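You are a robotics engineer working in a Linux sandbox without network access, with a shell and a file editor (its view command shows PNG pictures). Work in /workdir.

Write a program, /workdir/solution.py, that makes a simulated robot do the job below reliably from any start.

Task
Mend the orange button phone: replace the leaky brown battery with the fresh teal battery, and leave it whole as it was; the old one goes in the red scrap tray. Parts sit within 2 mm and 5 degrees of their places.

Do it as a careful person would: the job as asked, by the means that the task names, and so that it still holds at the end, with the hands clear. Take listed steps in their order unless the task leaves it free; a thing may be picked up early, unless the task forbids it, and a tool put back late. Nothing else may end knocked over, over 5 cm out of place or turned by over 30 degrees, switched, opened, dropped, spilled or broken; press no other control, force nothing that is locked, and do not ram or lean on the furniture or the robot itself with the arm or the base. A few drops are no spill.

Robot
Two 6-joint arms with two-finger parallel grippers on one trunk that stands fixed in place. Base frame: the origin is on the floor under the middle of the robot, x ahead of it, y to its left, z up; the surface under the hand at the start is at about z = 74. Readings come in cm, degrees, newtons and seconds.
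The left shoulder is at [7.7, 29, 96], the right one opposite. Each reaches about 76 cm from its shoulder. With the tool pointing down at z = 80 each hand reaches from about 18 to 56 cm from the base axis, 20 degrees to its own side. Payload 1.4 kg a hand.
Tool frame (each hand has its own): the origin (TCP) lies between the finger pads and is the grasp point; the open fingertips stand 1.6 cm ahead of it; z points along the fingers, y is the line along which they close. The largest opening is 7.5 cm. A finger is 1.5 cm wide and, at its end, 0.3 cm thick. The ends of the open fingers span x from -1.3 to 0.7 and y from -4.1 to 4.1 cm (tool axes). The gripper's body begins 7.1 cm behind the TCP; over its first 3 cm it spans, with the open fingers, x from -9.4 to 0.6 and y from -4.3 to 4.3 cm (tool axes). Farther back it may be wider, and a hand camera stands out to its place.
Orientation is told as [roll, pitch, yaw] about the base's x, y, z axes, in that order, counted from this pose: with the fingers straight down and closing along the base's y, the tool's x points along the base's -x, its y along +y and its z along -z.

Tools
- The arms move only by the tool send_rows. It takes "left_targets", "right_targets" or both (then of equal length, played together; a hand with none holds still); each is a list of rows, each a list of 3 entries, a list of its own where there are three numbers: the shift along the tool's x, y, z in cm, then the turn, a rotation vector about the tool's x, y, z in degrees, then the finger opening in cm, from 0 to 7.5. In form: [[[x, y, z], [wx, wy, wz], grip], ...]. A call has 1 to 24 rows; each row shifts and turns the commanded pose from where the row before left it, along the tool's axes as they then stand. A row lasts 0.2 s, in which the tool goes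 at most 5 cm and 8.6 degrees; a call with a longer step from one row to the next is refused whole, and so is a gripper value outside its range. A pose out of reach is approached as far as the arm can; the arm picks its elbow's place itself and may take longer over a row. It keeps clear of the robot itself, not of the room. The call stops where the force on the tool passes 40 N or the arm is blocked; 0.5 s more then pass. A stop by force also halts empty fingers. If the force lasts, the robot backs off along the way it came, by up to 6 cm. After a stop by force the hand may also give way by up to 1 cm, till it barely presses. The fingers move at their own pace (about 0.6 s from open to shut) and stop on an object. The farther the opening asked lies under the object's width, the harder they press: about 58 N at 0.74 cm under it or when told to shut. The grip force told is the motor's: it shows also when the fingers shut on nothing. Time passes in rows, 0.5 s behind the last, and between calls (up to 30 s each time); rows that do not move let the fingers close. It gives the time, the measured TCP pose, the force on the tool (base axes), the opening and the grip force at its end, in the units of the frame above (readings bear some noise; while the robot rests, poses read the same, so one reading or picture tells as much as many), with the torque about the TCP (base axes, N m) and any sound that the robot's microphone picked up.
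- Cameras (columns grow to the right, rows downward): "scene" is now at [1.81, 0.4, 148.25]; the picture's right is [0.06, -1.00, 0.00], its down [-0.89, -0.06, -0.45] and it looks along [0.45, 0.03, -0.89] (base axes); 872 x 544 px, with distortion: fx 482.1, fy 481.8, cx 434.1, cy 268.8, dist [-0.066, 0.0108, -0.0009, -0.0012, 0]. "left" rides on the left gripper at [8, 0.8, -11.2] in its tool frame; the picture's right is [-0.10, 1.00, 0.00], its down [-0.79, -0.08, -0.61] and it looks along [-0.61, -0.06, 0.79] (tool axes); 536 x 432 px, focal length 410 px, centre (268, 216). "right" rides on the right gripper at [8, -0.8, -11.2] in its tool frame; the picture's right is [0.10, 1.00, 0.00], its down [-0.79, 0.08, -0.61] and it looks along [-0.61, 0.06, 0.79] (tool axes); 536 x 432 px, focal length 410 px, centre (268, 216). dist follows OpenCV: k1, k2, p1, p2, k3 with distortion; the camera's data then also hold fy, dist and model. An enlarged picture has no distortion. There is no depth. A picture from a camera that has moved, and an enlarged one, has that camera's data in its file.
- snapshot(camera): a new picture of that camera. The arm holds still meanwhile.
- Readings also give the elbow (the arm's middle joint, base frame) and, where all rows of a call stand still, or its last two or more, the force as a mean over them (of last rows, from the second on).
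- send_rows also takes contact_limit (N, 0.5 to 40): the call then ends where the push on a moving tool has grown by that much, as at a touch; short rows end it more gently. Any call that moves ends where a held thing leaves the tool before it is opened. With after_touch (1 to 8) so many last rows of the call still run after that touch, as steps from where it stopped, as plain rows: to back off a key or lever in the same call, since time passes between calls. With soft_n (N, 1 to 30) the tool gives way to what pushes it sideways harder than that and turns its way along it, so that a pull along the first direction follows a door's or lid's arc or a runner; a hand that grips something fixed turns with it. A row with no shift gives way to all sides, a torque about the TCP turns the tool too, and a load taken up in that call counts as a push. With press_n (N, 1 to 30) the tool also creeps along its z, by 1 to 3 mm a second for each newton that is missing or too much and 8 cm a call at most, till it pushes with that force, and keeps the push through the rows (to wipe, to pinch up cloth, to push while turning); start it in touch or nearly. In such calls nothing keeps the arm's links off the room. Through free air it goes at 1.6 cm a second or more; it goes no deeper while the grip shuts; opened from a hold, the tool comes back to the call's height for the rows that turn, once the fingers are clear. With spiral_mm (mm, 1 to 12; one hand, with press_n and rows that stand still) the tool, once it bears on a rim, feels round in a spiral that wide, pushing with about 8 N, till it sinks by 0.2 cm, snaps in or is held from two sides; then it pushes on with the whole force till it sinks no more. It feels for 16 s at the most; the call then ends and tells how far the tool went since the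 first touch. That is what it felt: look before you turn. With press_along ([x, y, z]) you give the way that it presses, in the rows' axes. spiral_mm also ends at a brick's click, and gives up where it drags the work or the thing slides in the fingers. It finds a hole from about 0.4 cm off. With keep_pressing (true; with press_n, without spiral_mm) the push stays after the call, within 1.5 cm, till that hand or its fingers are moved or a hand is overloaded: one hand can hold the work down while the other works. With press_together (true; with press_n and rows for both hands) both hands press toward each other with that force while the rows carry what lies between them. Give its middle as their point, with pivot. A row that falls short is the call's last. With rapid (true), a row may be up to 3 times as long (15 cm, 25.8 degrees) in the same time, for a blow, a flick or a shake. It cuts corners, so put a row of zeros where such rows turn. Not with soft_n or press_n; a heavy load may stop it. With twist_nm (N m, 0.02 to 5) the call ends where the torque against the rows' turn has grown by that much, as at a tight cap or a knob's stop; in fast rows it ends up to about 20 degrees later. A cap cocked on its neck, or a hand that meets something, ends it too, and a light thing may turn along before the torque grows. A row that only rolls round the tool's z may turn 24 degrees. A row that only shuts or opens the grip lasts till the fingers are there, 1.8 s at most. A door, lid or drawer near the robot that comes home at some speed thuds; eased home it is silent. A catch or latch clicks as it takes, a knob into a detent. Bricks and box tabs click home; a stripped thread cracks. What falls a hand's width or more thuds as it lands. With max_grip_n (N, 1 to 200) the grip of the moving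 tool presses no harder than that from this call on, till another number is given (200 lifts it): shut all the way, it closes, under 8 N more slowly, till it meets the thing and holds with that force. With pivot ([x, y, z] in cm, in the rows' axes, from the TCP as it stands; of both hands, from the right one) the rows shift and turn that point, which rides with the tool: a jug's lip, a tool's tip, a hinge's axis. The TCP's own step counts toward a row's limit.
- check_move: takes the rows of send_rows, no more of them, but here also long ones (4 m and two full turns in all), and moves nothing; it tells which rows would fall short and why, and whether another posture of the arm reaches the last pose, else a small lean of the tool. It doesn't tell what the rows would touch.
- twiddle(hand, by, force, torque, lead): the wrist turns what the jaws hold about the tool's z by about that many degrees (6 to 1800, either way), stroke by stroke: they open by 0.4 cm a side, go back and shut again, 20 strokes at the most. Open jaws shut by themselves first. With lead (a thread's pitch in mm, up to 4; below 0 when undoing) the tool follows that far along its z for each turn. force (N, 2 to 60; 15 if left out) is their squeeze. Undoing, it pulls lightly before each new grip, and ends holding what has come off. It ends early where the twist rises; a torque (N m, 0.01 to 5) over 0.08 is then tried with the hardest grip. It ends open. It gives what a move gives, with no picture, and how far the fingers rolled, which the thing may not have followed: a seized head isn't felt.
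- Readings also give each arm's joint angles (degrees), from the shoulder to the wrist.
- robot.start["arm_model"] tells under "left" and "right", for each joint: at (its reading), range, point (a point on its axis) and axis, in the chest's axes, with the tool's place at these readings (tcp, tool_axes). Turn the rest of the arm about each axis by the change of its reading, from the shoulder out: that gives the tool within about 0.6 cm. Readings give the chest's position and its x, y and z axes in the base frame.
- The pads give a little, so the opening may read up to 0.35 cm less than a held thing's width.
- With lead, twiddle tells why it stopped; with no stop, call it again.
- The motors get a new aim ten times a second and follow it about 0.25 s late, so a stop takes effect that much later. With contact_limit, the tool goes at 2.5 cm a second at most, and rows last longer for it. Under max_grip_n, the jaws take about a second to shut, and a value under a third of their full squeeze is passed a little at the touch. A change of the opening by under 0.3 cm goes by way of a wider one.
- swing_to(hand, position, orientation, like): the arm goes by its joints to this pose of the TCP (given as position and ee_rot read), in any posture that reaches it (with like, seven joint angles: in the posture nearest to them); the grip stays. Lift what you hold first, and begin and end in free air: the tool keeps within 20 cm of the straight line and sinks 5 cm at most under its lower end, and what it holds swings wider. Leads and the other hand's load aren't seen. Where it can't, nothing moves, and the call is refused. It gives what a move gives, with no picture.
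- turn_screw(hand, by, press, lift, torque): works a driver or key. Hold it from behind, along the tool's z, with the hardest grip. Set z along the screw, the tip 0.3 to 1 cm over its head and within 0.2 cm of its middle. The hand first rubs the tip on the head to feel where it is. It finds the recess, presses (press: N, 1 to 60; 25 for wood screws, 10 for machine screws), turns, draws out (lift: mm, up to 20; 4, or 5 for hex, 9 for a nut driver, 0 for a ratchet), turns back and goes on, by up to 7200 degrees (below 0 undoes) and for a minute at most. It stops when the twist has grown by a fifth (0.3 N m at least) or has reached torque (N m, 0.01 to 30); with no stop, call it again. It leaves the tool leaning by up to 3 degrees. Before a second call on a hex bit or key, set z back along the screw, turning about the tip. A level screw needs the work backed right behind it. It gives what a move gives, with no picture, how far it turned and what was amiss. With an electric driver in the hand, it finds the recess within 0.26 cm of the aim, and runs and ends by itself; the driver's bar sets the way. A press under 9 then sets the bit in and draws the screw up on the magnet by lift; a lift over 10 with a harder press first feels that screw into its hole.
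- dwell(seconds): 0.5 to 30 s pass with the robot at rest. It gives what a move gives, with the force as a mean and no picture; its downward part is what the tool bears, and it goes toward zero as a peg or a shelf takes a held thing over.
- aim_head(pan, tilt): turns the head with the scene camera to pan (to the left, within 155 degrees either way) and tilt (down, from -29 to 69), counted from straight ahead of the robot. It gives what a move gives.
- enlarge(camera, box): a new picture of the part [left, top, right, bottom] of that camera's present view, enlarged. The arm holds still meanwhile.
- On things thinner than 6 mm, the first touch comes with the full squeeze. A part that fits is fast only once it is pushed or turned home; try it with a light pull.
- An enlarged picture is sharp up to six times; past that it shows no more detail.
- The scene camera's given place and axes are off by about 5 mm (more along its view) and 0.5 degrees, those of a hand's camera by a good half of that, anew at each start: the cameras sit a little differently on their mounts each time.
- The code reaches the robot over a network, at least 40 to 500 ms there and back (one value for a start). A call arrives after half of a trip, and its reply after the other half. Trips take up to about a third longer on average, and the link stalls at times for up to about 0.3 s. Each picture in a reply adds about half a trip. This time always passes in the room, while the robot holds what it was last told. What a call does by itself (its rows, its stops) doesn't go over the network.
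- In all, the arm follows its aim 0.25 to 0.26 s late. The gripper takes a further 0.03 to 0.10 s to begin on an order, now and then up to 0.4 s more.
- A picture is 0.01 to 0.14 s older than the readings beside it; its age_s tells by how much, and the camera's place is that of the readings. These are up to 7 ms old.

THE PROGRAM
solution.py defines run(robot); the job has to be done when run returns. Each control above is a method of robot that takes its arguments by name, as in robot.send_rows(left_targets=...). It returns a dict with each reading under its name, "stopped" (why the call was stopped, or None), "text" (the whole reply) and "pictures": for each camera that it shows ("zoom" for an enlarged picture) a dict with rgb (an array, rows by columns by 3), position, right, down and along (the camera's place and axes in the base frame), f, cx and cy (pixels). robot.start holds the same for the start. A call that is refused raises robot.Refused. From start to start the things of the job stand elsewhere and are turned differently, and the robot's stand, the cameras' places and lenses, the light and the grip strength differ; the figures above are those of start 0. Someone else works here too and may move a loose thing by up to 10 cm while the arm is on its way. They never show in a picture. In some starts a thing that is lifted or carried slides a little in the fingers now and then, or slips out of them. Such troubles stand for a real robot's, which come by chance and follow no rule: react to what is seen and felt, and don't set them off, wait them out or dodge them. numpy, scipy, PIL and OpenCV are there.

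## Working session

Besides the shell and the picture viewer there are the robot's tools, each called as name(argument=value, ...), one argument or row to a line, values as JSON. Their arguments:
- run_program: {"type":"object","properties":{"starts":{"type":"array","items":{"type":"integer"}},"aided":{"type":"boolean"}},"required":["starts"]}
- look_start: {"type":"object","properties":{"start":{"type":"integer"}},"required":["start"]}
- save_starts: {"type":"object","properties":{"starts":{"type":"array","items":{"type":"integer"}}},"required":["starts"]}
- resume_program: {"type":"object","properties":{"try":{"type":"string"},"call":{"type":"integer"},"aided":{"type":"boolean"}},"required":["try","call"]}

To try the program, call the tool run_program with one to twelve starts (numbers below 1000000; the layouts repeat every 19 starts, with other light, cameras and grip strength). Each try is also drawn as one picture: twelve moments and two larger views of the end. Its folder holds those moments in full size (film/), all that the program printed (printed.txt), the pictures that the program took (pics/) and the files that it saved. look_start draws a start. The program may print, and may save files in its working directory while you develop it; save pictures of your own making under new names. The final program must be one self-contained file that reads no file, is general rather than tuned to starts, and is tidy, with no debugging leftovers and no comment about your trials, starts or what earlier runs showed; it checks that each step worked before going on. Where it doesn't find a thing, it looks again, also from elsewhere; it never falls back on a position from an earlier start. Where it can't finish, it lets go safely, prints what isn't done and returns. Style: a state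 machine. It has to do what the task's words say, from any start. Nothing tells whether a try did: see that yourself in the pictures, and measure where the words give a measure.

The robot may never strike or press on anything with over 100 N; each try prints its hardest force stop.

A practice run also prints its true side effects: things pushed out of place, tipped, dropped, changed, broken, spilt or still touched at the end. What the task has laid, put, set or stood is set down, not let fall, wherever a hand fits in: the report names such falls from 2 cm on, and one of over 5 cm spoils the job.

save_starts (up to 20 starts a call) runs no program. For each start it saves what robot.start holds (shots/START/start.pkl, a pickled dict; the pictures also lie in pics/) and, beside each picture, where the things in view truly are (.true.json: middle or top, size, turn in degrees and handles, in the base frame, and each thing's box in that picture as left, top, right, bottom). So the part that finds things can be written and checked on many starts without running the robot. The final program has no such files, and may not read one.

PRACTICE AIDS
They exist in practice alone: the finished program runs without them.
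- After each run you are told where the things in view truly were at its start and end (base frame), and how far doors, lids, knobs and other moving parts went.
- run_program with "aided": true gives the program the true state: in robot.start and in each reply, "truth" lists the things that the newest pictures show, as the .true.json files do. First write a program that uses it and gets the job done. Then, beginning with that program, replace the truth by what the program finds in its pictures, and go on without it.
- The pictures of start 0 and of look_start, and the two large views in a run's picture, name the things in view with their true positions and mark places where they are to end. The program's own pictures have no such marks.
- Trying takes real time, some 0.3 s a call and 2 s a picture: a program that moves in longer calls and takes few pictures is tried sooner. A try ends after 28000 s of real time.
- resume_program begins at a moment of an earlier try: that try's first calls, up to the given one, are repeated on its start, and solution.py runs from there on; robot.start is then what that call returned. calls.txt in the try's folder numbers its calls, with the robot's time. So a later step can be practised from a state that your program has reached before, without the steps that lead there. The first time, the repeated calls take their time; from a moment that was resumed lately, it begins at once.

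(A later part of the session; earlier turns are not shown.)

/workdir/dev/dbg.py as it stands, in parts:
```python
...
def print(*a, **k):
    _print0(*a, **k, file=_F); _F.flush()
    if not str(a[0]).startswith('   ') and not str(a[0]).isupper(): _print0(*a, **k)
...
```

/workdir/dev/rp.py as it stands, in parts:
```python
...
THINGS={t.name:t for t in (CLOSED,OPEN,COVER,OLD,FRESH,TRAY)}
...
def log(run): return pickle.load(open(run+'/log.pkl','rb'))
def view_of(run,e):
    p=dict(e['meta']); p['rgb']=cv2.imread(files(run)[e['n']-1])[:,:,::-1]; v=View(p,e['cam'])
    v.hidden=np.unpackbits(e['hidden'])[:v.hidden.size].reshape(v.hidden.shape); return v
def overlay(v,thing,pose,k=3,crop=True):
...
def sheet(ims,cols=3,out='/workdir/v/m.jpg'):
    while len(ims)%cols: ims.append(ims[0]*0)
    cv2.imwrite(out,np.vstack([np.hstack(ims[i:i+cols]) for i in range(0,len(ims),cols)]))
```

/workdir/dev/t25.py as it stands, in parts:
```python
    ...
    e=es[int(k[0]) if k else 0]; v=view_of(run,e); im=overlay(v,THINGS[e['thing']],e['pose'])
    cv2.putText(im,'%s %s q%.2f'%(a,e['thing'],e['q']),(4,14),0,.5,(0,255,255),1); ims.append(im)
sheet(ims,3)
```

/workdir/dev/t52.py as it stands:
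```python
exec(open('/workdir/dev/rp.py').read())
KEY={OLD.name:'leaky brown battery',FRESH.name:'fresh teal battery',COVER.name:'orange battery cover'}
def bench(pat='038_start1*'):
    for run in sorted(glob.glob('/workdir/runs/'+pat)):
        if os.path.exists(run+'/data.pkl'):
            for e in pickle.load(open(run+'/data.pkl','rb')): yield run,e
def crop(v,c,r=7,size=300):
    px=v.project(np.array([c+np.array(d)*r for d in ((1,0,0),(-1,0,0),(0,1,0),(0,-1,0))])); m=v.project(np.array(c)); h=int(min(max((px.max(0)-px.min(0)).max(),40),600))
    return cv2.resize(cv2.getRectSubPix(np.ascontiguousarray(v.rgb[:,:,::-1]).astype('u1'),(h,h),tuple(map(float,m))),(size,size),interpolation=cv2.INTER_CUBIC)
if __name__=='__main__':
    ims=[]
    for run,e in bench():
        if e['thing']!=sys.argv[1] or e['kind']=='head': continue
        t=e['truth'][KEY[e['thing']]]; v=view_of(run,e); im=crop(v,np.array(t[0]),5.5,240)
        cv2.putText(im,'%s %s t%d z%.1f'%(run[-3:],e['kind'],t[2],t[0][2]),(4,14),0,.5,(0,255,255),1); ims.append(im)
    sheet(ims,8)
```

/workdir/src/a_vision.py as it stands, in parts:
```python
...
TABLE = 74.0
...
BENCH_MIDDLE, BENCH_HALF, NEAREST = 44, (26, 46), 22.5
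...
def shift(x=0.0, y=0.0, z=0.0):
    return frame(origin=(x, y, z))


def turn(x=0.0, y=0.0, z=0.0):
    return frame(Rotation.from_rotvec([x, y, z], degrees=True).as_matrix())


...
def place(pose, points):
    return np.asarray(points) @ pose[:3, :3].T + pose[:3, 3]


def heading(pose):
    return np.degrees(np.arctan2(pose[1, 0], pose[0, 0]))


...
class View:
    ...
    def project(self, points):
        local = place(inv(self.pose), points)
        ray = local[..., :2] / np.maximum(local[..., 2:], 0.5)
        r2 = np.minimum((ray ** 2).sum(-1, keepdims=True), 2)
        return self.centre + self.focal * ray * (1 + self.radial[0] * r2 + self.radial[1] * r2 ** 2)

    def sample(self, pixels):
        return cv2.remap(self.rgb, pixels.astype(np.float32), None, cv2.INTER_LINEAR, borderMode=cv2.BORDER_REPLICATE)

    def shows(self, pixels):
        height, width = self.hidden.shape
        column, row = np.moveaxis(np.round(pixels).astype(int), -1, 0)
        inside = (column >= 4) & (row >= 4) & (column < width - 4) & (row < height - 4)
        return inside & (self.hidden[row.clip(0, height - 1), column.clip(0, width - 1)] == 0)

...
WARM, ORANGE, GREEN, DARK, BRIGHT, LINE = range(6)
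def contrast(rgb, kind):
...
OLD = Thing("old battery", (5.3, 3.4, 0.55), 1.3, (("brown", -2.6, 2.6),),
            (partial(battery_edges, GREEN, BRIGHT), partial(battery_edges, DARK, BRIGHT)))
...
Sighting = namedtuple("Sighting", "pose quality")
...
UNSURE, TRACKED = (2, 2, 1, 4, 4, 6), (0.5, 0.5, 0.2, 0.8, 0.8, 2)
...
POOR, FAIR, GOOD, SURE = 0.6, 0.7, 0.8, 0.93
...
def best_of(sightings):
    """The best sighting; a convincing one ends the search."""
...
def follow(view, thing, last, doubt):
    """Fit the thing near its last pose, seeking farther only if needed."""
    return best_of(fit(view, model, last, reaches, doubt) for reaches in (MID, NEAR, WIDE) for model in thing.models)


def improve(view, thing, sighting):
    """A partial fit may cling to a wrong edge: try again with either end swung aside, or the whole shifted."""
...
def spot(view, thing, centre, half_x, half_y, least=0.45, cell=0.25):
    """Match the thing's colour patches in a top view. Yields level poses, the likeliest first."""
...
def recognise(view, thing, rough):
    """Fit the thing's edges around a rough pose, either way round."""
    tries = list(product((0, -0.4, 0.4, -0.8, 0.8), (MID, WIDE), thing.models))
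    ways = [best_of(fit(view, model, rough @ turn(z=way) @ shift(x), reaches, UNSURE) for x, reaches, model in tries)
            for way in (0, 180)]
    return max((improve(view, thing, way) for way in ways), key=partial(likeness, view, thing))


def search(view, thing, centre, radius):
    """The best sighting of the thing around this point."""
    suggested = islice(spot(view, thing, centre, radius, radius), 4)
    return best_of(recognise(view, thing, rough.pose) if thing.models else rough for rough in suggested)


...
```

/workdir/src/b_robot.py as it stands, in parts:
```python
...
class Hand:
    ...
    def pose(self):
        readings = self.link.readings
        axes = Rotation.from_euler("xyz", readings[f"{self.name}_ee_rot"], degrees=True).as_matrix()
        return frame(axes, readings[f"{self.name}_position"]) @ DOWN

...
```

View /workdir/v/a.jpg

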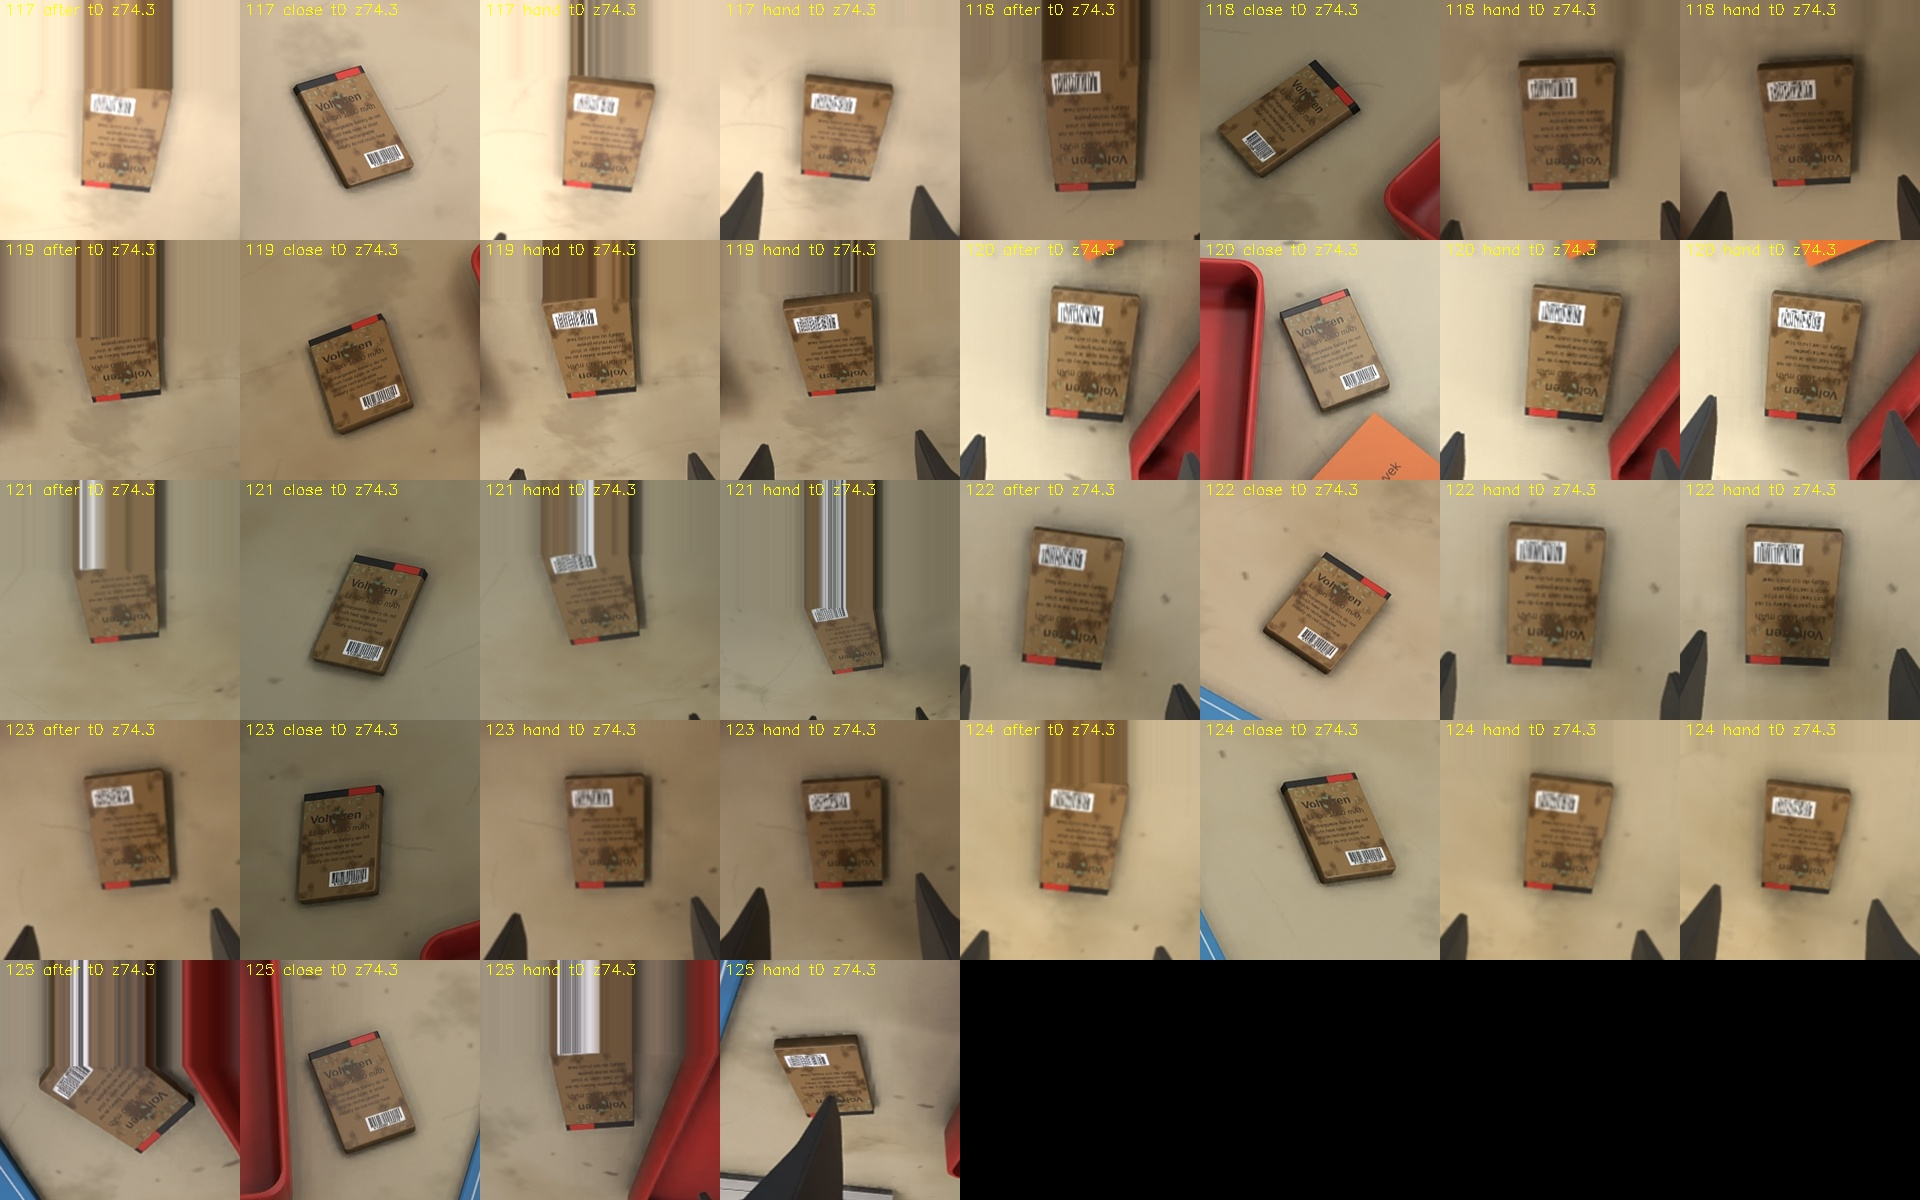

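View /workdir/v/b.jpg

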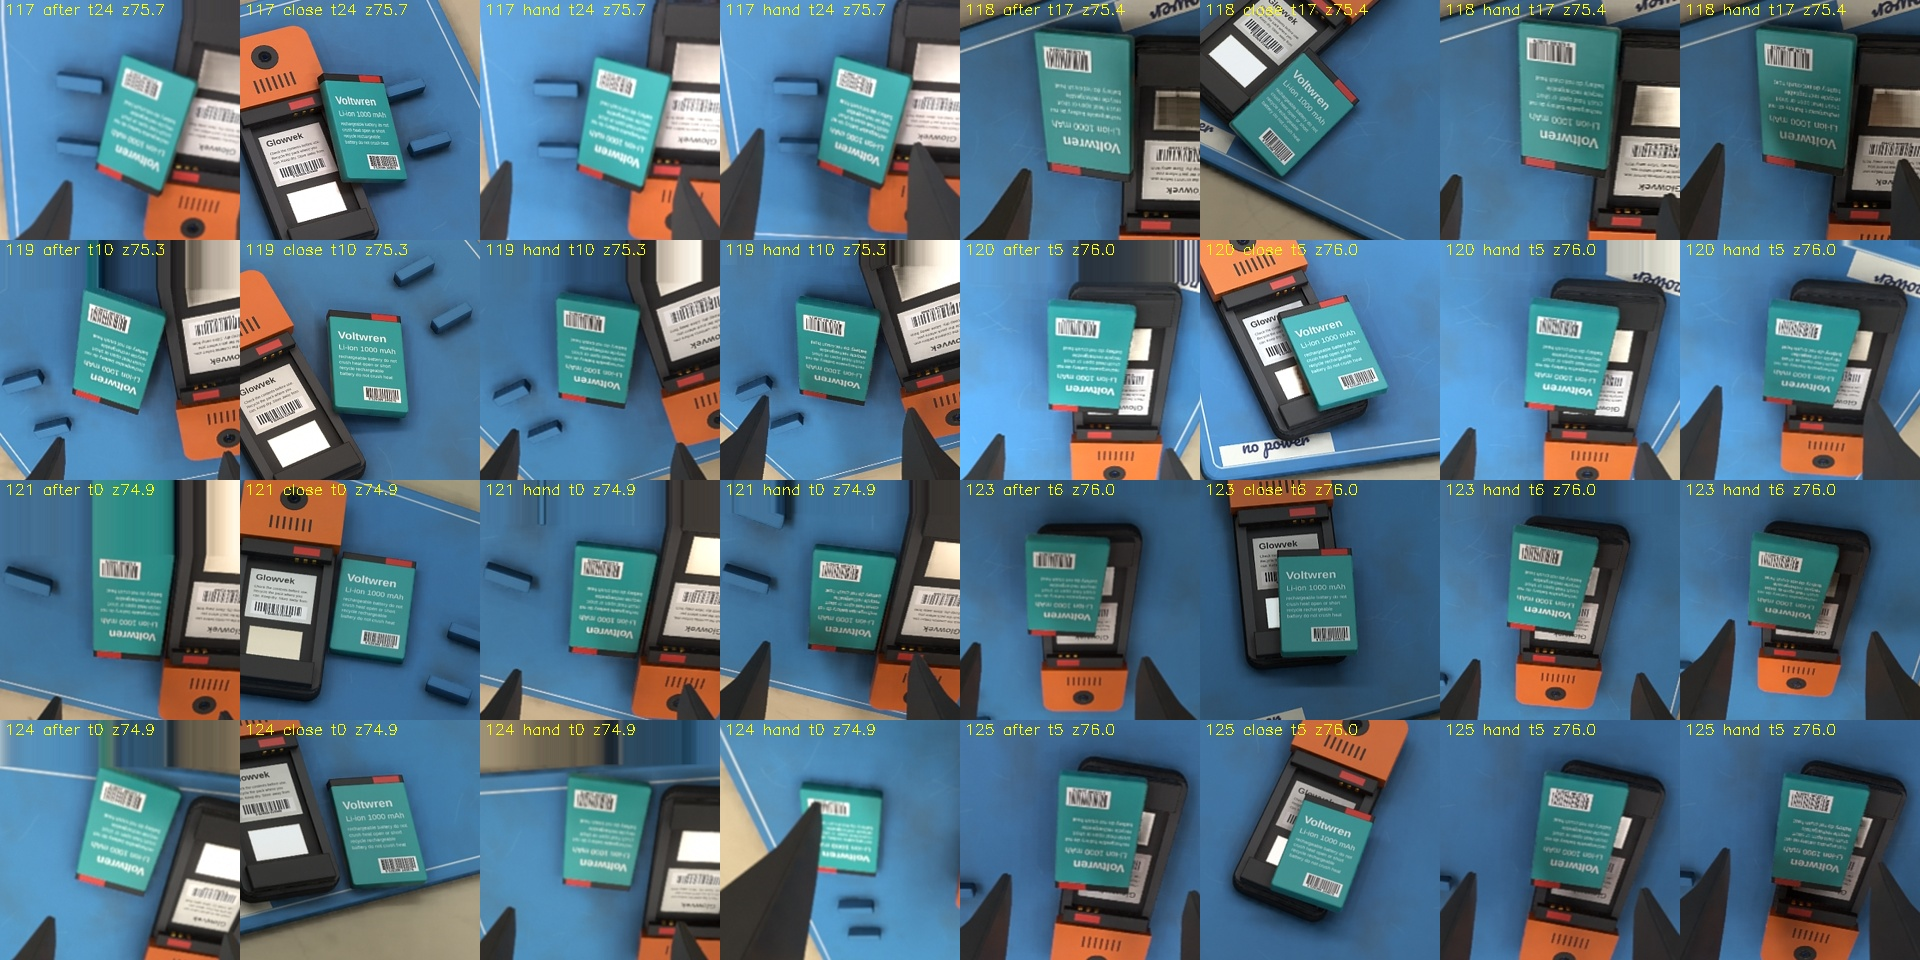

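View /workdir/v/m.jpg

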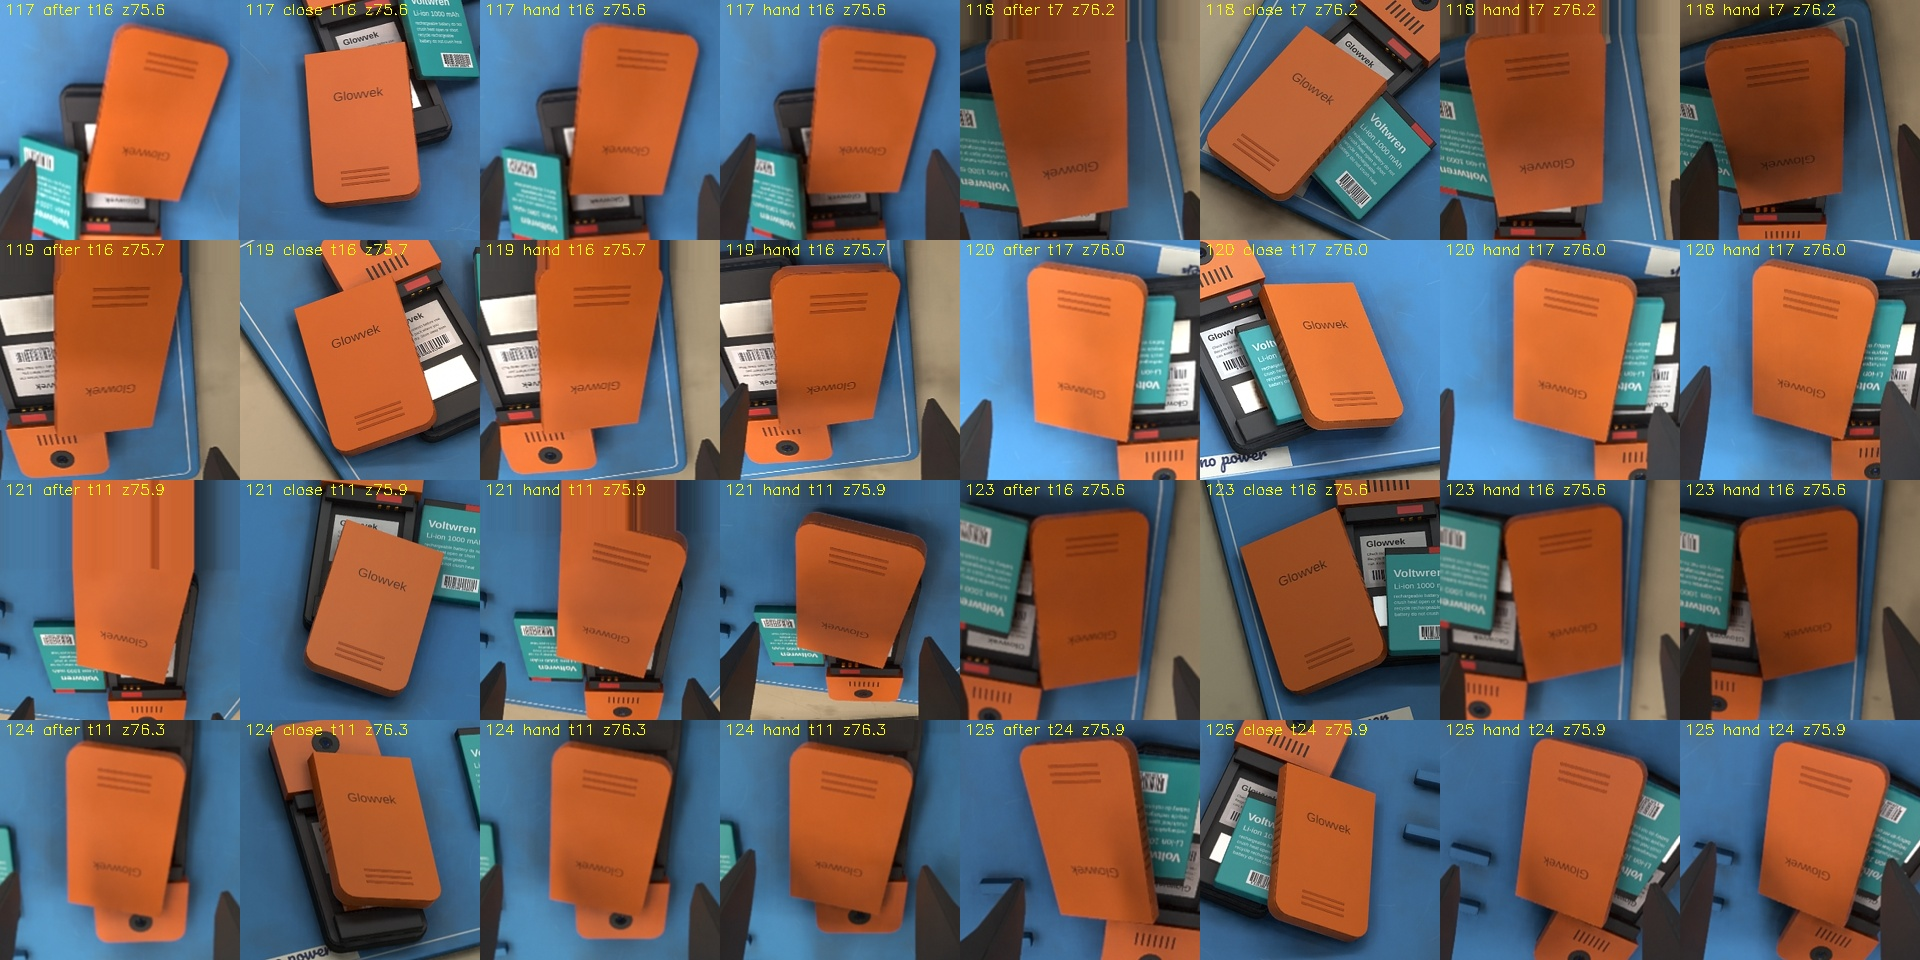

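```bash
cd /workdir; cat > dev/t53.py <<'E'
__name__='x'; exec(open('/workdir/dev/t52.py').read())
import time
def tilt(p): return np.degrees(np.arccos(min(p[2,2],1)))
class H: name='x'
rough={}; ims=[]; only=sys.argv[1:] 
for run,e in bench():
    th=THINGS[e['thing']]
    if only and th.name.split()[0] not in only: continue
    t=e['truth'][KEY[e['thing']]]; v=view_of(run,e); c=np.array(t[0]); t0=time.time()
    if e['kind']=='after': print('\n'+run[-3:],'%-5s t%2d'%(th.name.split()[0],t[2]),end=' | '); continue
    if e['kind']=='head':
        s=list(islice(spot(v,th,(BENCH_MIDDLE,0,TABLE+th.top),*BENCH_HALF),30)); s=[x for x in s if x.pose[0,3]>NEAREST]
        k=[i for i,x in enumerate(s) if norm(x.pose[:2,3]-c[:2])<3]
        r=s[k[0]].pose if k else None
        print('spot', '%2d q%.2f dy%4.0f'%(k[0],s[k[0]].quality,(heading(r)-t[1]+90)%180-90) if k else '  -  none       ',end=' | '); continue
    if e['kind']=='close':
        s=recognise(v,th,r if r is not None else e['guess'])
    else:
        near=improve(v,th,follow(v,th,e['guess'],UNSURE)); s=near if near.quality>SURE else best_of([near,search(v,th,e['guess'][:3,3],14)])
    print('%s q%.2f t%2.0f dy%4.0f dz%4.1f %.0fs'%(e['kind'],s.quality,tilt(s.pose),(heading(s.pose)-t[1]+180)%360-180,s.pose[2,3]-c[2]-th.size[2]/2,time.time()-t0),end=' | ')
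    if s.quality<.85:
        im=cv2.resize(overlay(v,th,s.pose),(380,380)); cv2.putText(im,'%s %s q%.2f'%(run[-3:],e['kind'],s.quality),(4,14),0,.5,(0,255,255),1); ims.append(im)
print()
if ims: sheet(ims[:20],5)
E
python3 dev/t53.py
```

```text
117 old   t 0 | spot  0 q0.75 dy   3 | close q0.99 t 1 dy   0 dz-1.6 2s | hand q0.92 t 2 dy  -1 dz 0.4 4s | hand q0.94 t 3 dy  -1 dz 0.3 0s | 
117 fresh t24 | spot  0 q0.85 dy -11 | close q0.48 t 4 dy  -4 dz-0.5 1s | hand q0.62 t 5 dy  -4 dz-0.6 2s | hand q0.57 t 7 dy  -5 dz-0.8 2s | 
117 cover t16 | spot  0 q0.90 dy  -1 | close q0.71 t 3 dy  -0 dz-1.8 1s | hand q0.95 t 9 dy  -2 dz-0.2 0s | hand q0.87 t 9 dy  -2 dz-0.2 3s | 
118 old   t 0 | spot  2 q0.63 dy -24 | close q0.22 t 1 dy 156 dz 0.6 1s | hand q0.83 t 1 dy  -3 dz 0.4 3s | hand q0.81 t 2 dy  -3 dz-0.1 3s | 
118 fresh t17 | spot  0 q0.93 dy   0 | close q0.84 t10 dy   1 dz-0.2 2s | hand q0.75 t 6 dy   5 dz-0.5 2s | hand q0.67 t 7 dy   5 dz-0.4 2s | 
118 cover t 7 | spot  0 q0.92 dy   1 | close q0.99 t 7 dy   1 dz-0.2 1s | hand q0.98 t 8 dy  -2 dz 0.2 0s | hand q0.99 t 8 dy  -2 dz 0.2 0s | 
119 old   t 0 | spot  0 q0.70 dy  -1 | close q0.94 t 1 dy  -0 dz-0.8 2s | hand q0.93 t 2 dy   0 dz-0.7 2s | hand q0.88 t 2 dy   0 dz-0.7 4s | 
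119 fresh t10 | spot  0 q0.89 dy   1 | close q0.99 t 9 dy   1 dz-0.6 1s | hand q1.00 t10 dy   1 dz-0.3 0s | hand q1.00 t10 dy   1 dz-0.2 0s | 
119 cover t16 | spot  0 q0.84 dy   1 | close q0.72 t 4 dy   0 dz 0.2 1s | hand q0.78 t 1 dy   1 dz-0.4 2s | hand q0.63 t 2 dy   1 dz-0.4 2s | 
120 old   t 0 | spot  1 q0.61 dy  68 | close q0.28 t 0 dy  70 dz 0.9 2s | hand q0.98 t 1 dy  -1 dz-0.1 0s | hand q0.95 t 1 dy  -1 dz-0.1 0s | 
120 fresh t 5 | spot  0 q0.90 dy  -2 | close q0.93 t 4 dy  -1 dz-1.4 1s | hand q0.99 t 5 dy  -1 dz-0.1 0s | hand q0.99 t 5 dy  -1 dz-0.2 0s | 
120 cover t17 | spot  0 q0.81 dy   4 | close q1.00 t17 dy   1 dz-1.0 1s | hand q0.69 t 8 dy   1 dz-0.5 2s | hand q0.65 t 7 dy   1 dz-0.4 2s | 
121 old   t 0 | spot  0 q0.70 dy  -7 | close q0.96 t 2 dy  -0 dz-0.5 2s | hand q0.86 t 3 dy   3 dz 0.0 3s | hand q0.88 t 2 dy   3 dz-0.3 3s | 
121 fresh t 0 | spot  0 q0.88 dy   0 | close q1.00 t 1 dy   0 dz-0.9 1s | hand q1.00 t 2 dy  -0 dz-0.1 0s | hand q1.00 t 1 dy  -1 dz-0.0 0s | 
121 cover t11 | spot  0 q0.92 dy   1 | close q0.70 t 2 dy  -0 dz-0.6 1s | hand q0.97 t11 dy  -1 dz 0.2 0s | hand q0.99 t11 dy  -1 dz 0.2 0s | 
122 old   t 0 | spot  0 q0.77 dy  -3 | close q0.95 t 1 dy  -0 dz-0.7 3s | hand q0.92 t 2 dy   3 dz-0.2 4s | hand q0.90 t 2 dy   2 dz-0.3 4s | 
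123 old   t 0 | spot  2 q0.54 dy  77 | close q0.43 t 1 dy  89 dz 0.9 2s | hand q0.69 t 2 dy  -2 dz 1.4 3s | hand q0.77 t 4 dy  -2 dz-0.2 3s | 
123 fresh t 6 | spot  0 q0.93 dy  -1 | close q0.89 t 5 dy   1 dz 0.2 1s | hand q1.00 t 9 dy  -4 dz-0.4 0s | hand q0.98 t 9 dy  -4 dz-0.4 0s | 
123 cover t16 | spot  0 q0.92 dy   3 | close q0.69 t 3 dy   1 dz 1.1 1s | hand q0.88 t10 dy  -1 dz-0.2 2s | hand q0.93 t12 dy  -1 dz-0.1 0s | 
124 old   t 0 | spot  0 q0.65 dy  -4 | close q1.00 t 1 dy   0 dz 0.6 1s | hand q0.90 t 2 dy  -1 dz 0.0 3s | hand q0.94 t 1 dy  -1 dz 0.0 0s | 
124 fresh t 0 | spot  0 q0.91 dy  -4 | close q1.00 t 2 dy   0 dz 0.2 1s | hand q1.00 t 1 dy  -1 dz-0.4 0s | hand q0.95 t 1 dy  -1 dz-0.5 1s | 
124 cover t11 | spot  0 q0.78 dy   3 | close q0.86 t 9 dy   1 dz-0.0 1s | hand q0.97 t11 dy  -1 dz-0.1 0s | hand q0.93 t11 dy  -1 dz-0.1 0s | 
125 old   t 0 | spot  0 q0.65 dy   4 | close q0.96 t 1 dy   0 dz 0.2 1s | hand q0.87 t 0 dy  -2 dz-0.1 4s | hand q1.00 t 1 dy  -3 dz 0.1 2s | 
125 fresh t 5 | spot  0 q0.91 dy  -4 | close q0.98 t 5 dy   0 dz-0.9 1s | hand q1.00 t 5 dy  -3 dz 0.0 0s | hand q0.99 t 5 dy  -3 dz 0.0 0s | 
125 cover t24 | spot  0 q0.77 dy  -3 | close q0.66 t13 dy  -0 dz-4.6 1s | hand q0.69 t 1 dy  -3 dz-0.5 2s | hand q0.60 t 0 dy  -3 dz-0.5 2s | 
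```

View /workdir/v/m.jpg

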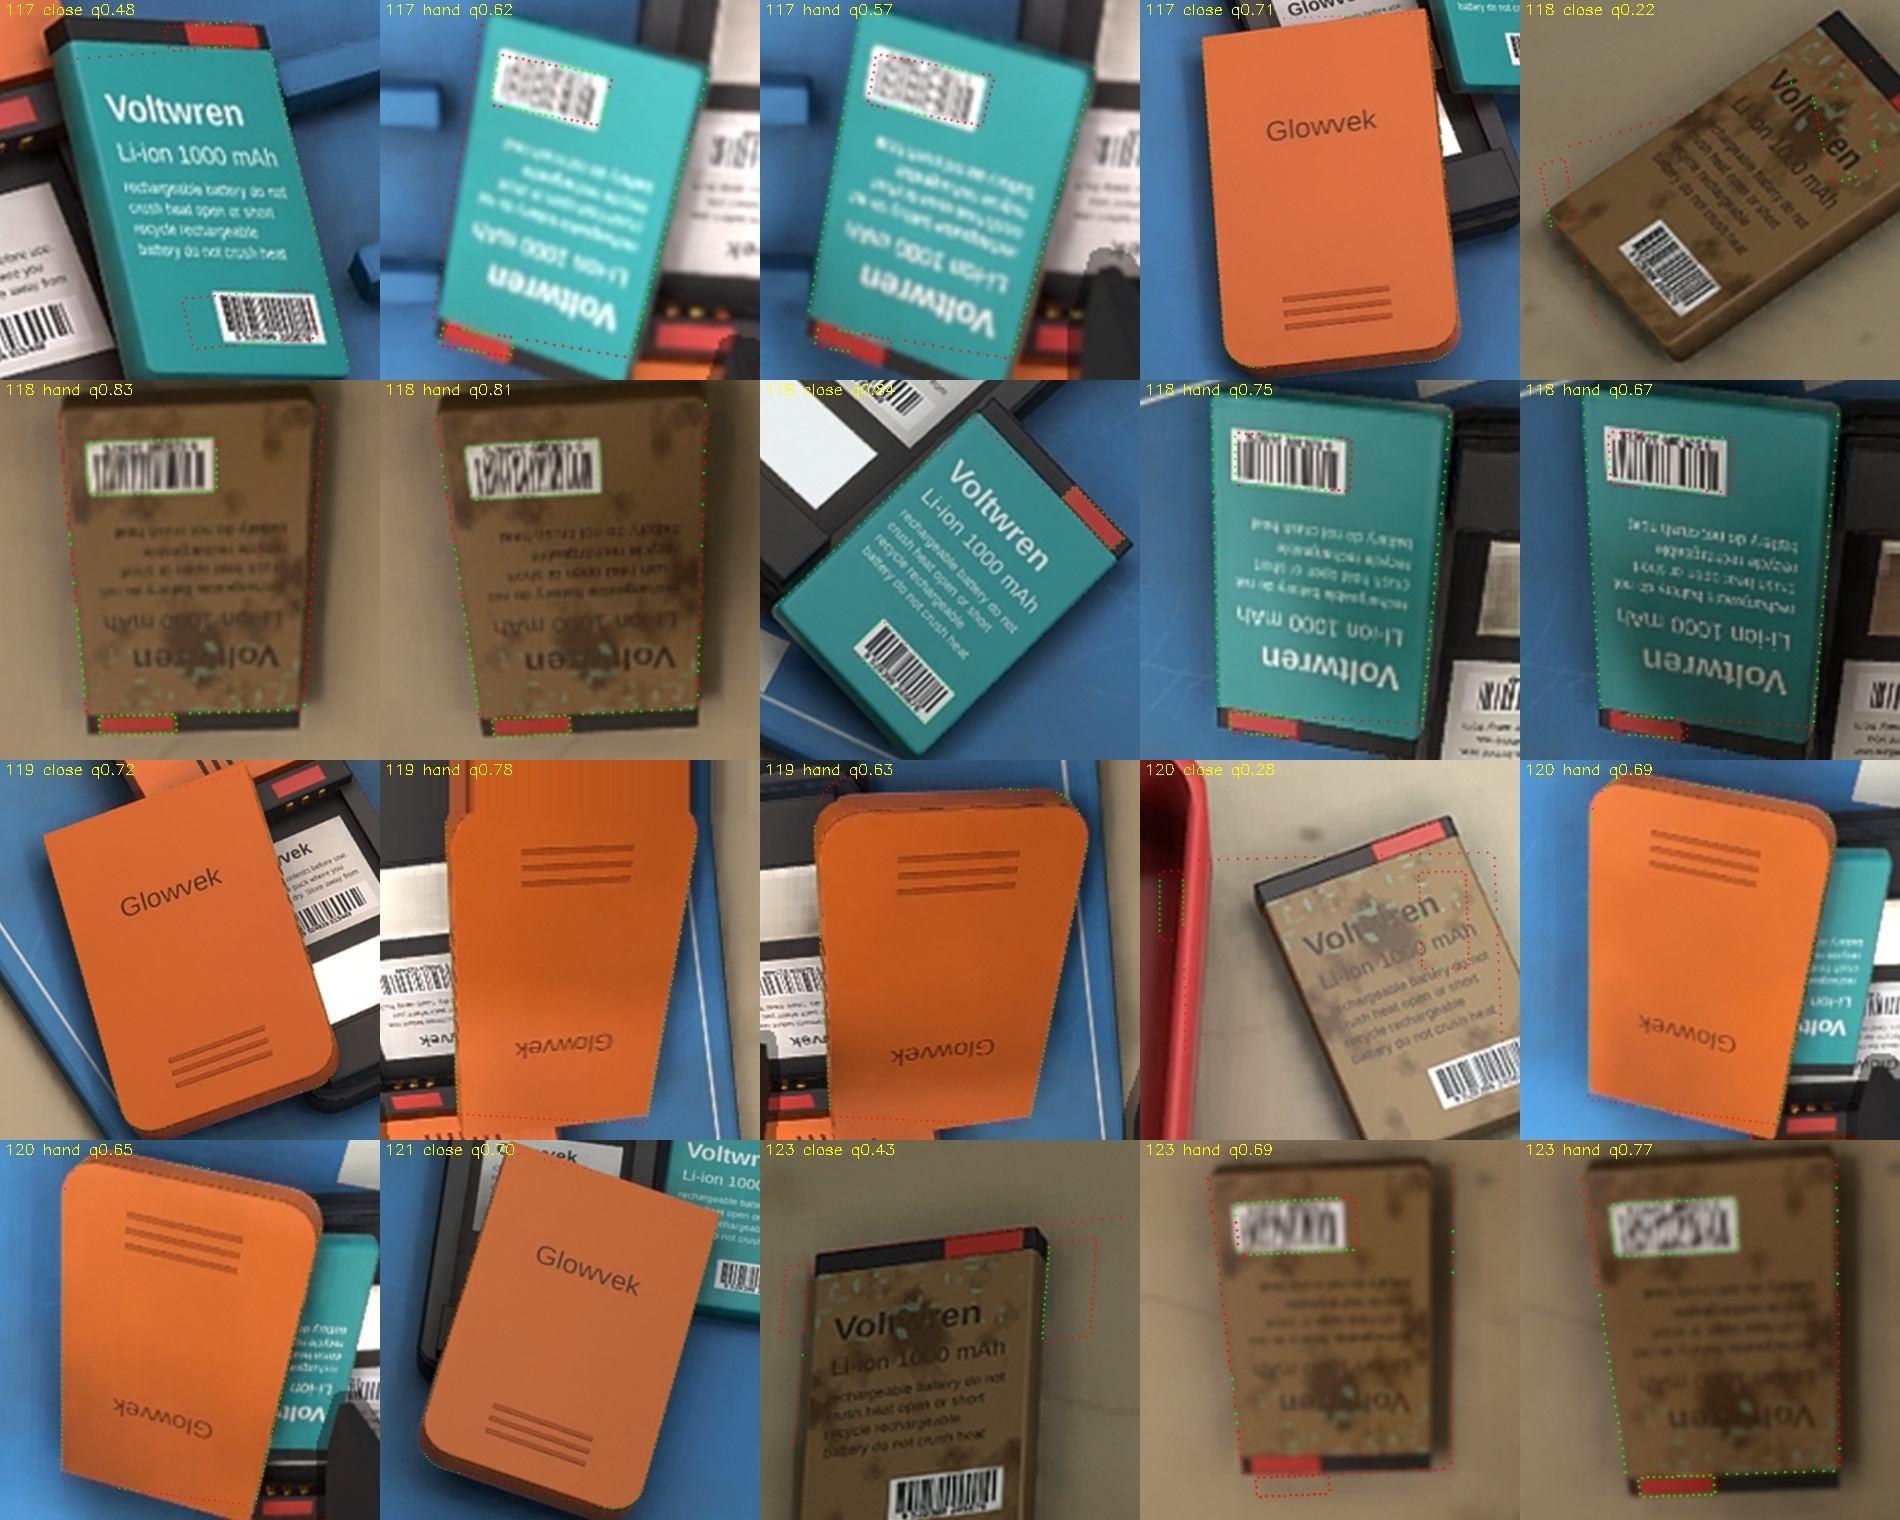

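```bash
cd /workdir; cat > dev/t54.py <<'E'
__name__='x'; exec(open('/workdir/dev/t52.py').read())
import time
def scan(view, thing, centre, radius, cell=0.15):
    x, y = np.mgrid[-radius:radius:cell, -radius:radius:cell]
    points = np.stack([x, y, 0 * x], -1) + centre
    pixels = view.project(points)
    rgb, seen = cv2.GaussianBlur(view.sample(pixels), None, 1), view.shows(pixels)
    edges = thing.models[-1](np.array([0, 0, 1e3]))
    slopes = {}
    for kind in np.unique(edges[:, 6]):
        g = np.array(np.gradient(contrast(rgb, kind)))
        slopes[kind] = (g / (norm(g, axis=0) + 0.04) * seen).astype(np.float32)
    size = int(norm(thing.size[:2]) / 2 / cell) + 2
    out = []
    for angle in range(0, 360, 6):
        pose = turn(z=angle); spots = np.round(place(pose, edges[:, :3])[:, :2] / cell).astype(int) + size
        left = edges[:, 3:6] @ turn(z=angle + 90)[:3, :3].T
        score = 0
        for kind, axis in product(slopes, (0, 1)):
            kernel = np.zeros((2 * size + 1,) * 2, np.float32); m = edges[:, 6] == kind
            np.add.at(kernel, tuple(spots[m].T), left[m, axis] / len(edges))
            score = score + cv2.filter2D(slopes[kind][axis], -1, kernel, borderType=cv2.BORDER_CONSTANT)
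        i, j = np.unravel_index(score.argmax(), score.shape)
        out.append(Sighting(shift(*points[i, j]) @ pose, score[i, j]))
    return sorted(out, key=lambda s: -s.quality)
for run,e in bench():
    th=THINGS[e['thing']]
    if th is not OLD: continue
    t=e['truth'][KEY[e['thing']]]; v=view_of(run,e); c=np.array(t[0]); t0=time.time()
    if e['kind']=='after': print('\n'+run[-3:],end=' | '); continue
    cen=np.array([BENCH_MIDDLE,0,74.6]) if e['kind']=='head' else np.r_[c[:2],74.6]
    s=scan(v,th,cen,40 if e['kind']=='head' else 8)
    ok=[norm(x.pose[:2,3]-c[:2])<2.5 and abs((heading(x.pose)-t[1]+180)%360-180)<20 for x in s]
    print(e['kind'],'%.2f vs %.2f %.1fs'%(max([x.quality for x,o in zip(s,ok) if o]+[0]),max(x.quality for x,o in zip(s,ok) if not o),time.time()-t0),end=' | ')
    if e['kind']=='close':
        s=list(islice(spot(v,th,cen,8,8),1)); print('spot',[(round(x.quality,2),round((heading(x.pose)-t[1]+90)%180-90),round(norm(x.pose[:2,3]-c[:2]),1)) for x in s],end=' | ')
print()
E
python3 dev/t54.py
```

```text
117 | head 0.60 vs 0.54 20.3s | close 0.59 vs 0.52 1.5s | spot [(0.84, 3, np.float64(0.7))] | hand 0.45 vs 0.48 1.5s | hand 0.54 vs 0.53 1.5s | 
118 | head 0.58 vs 0.54 18.8s | close 0.50 vs 0.49 1.8s | spot [(0.85, 1, np.float64(1.5))] | hand 0.49 vs 0.47 1.3s | hand 0.51 vs 0.48 1.4s | 
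119 | head 0.50 vs 0.50 18.5s | close 0.47 vs 0.41 1.6s | spot [(0.85, -1, np.float64(1.1))] | hand 0.51 vs 0.49 1.7s | hand 0.56 vs 0.45 1.9s | 
120 | head 0.52 vs 0.50 19.6s | close 0.43 vs 0.39 1.6s | spot [(0.71, 3, np.float64(0.8))] | hand 0.58 vs 0.47 1.8s | hand 0.58 vs 0.48 1.7s | 
121 | head 0.58 vs 0.53 19.2s | close 0.46 vs 0.45 1.6s | spot [(0.84, -2, np.float64(1.2))] | hand 0.39 vs 0.43 1.6s | hand 0.40 vs 0.45 1.6s | 
122 | head 0.59 vs 0.52 18.4s | close 0.46 vs 0.43 1.6s | spot [(0.87, -3, np.float64(1.0))] | hand 0.62 vs 0.49 1.6s | hand 0.62 vs 0.46 1.5s | 
123 | head 0.54 vs 0.51 18.9s | close 0.45 vs 0.41 1.7s | spot [(0.84, 2, np.float64(0.9))] | hand 0.58 vs 0.48 1.7s | hand 0.61 vs 0.49 1.8s | 
124 | head 0.53 vs 0.53 20.9s | close 0.45 vs 0.44 1.7s | spot [(0.86, 1, np.float64(0.8))] | hand 0.62 vs 0.50 1.6s | hand 0.64 vs 0.51 1.7s | 
125 | head 0.49 vs 0.54 20.2s | close 0.50 vs 0.40 1.8s | spot [(0.86, -1, np.float64(1.0))] | hand 0.38 vs 0.46 1.6s | hand 0.42 vs 0.40 1.8s | 
```

```bash
cd /workdir; cat > dev/t55.py <<'E'
__name__='x'; exec(open('/workdir/dev/t52.py').read())
c0=contrast
def contrast(rgb,kind):
    red, green, blue = np.moveaxis(np.log(rgb + 12), -1, 0)
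    if kind==6: return 2*(red-blue)
    if kind==7: return 2*(red-blue)-0.5*green
    return c0(rgb,kind)
for run,e in bench():
    th=THINGS[e['thing']]
    if th is not OLD or e['kind']=='head': continue
    v=view_of(run,e)
    if e['kind']=='after': print('\n'+run[-3:],end=' | '); continue
    out=[]
    for k in (GREEN,DARK,WARM,ORANGE,6,7):
        t=th._replace(models=(partial(battery_edges,k,BRIGHT),))
        out.append(recognise(v,t,e['guess']).quality)
    print(e['kind'],np.array(out),end=' | ')
print()
E
python3 dev/t55.py
```

```text
117 | close [1.  0.9 1.  1.  1.  1. ] | hand [0.91 0.92 0.98 0.98 1.   1.  ] | hand [0.94 0.92 0.98 0.99 1.   1.  ] | 
118 | close [1.   0.93 0.98 0.98 0.99 0.99] | hand [0.81 0.77 0.94 0.96 0.97 0.97] | hand [0.81 0.75 0.94 0.95 0.99 0.97] | 
119 | close [0.95 0.75 0.95 0.95 0.95 0.98] | hand [0.93 0.79 0.98 1.   1.   1.  ] | hand [0.88 0.77 0.96 0.97 0.99 0.97] | 
120 | close [0.97 0.97 0.99 0.99 0.99 0.99] | hand [0.98 0.83 0.98 0.99 0.99 0.99] | hand [0.95 0.82 0.97 0.97 0.99 0.99] | 
121 | close [0.44 0.84 0.41 0.43 0.44 0.51] | hand [0.71 0.79 0.96 0.97 0.99 0.98] | hand [0.28 0.45 0.65 0.64 0.66 0.71] | 
122 | close [0.95 0.83 0.96 0.96 0.96 0.95] | hand [0.92 0.85 0.94 0.94 0.95 0.95] | hand [0.9  0.83 0.96 0.97 0.98 0.95] | 
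123 | close [0.95 0.87 0.97 0.96 0.98 0.93] | hand [0.65 0.68 0.82 0.86 0.99 0.99] | hand [0.77 0.69 0.82 0.84 0.98 0.97] | 
124 | close [1.  0.9 1.  1.  1.  1. ] | hand [0.9  0.84 0.95 0.95 0.97 0.97] | hand [0.94 0.86 0.94 0.94 0.95 0.95] | 
125 | close [0.96 0.9  1.   1.   1.   1.  ] | hand [0.87 0.85 0.93 0.94 0.93 0.94] | hand [0.05 0.21 0.03 0.03 0.03 0.15] | 
```

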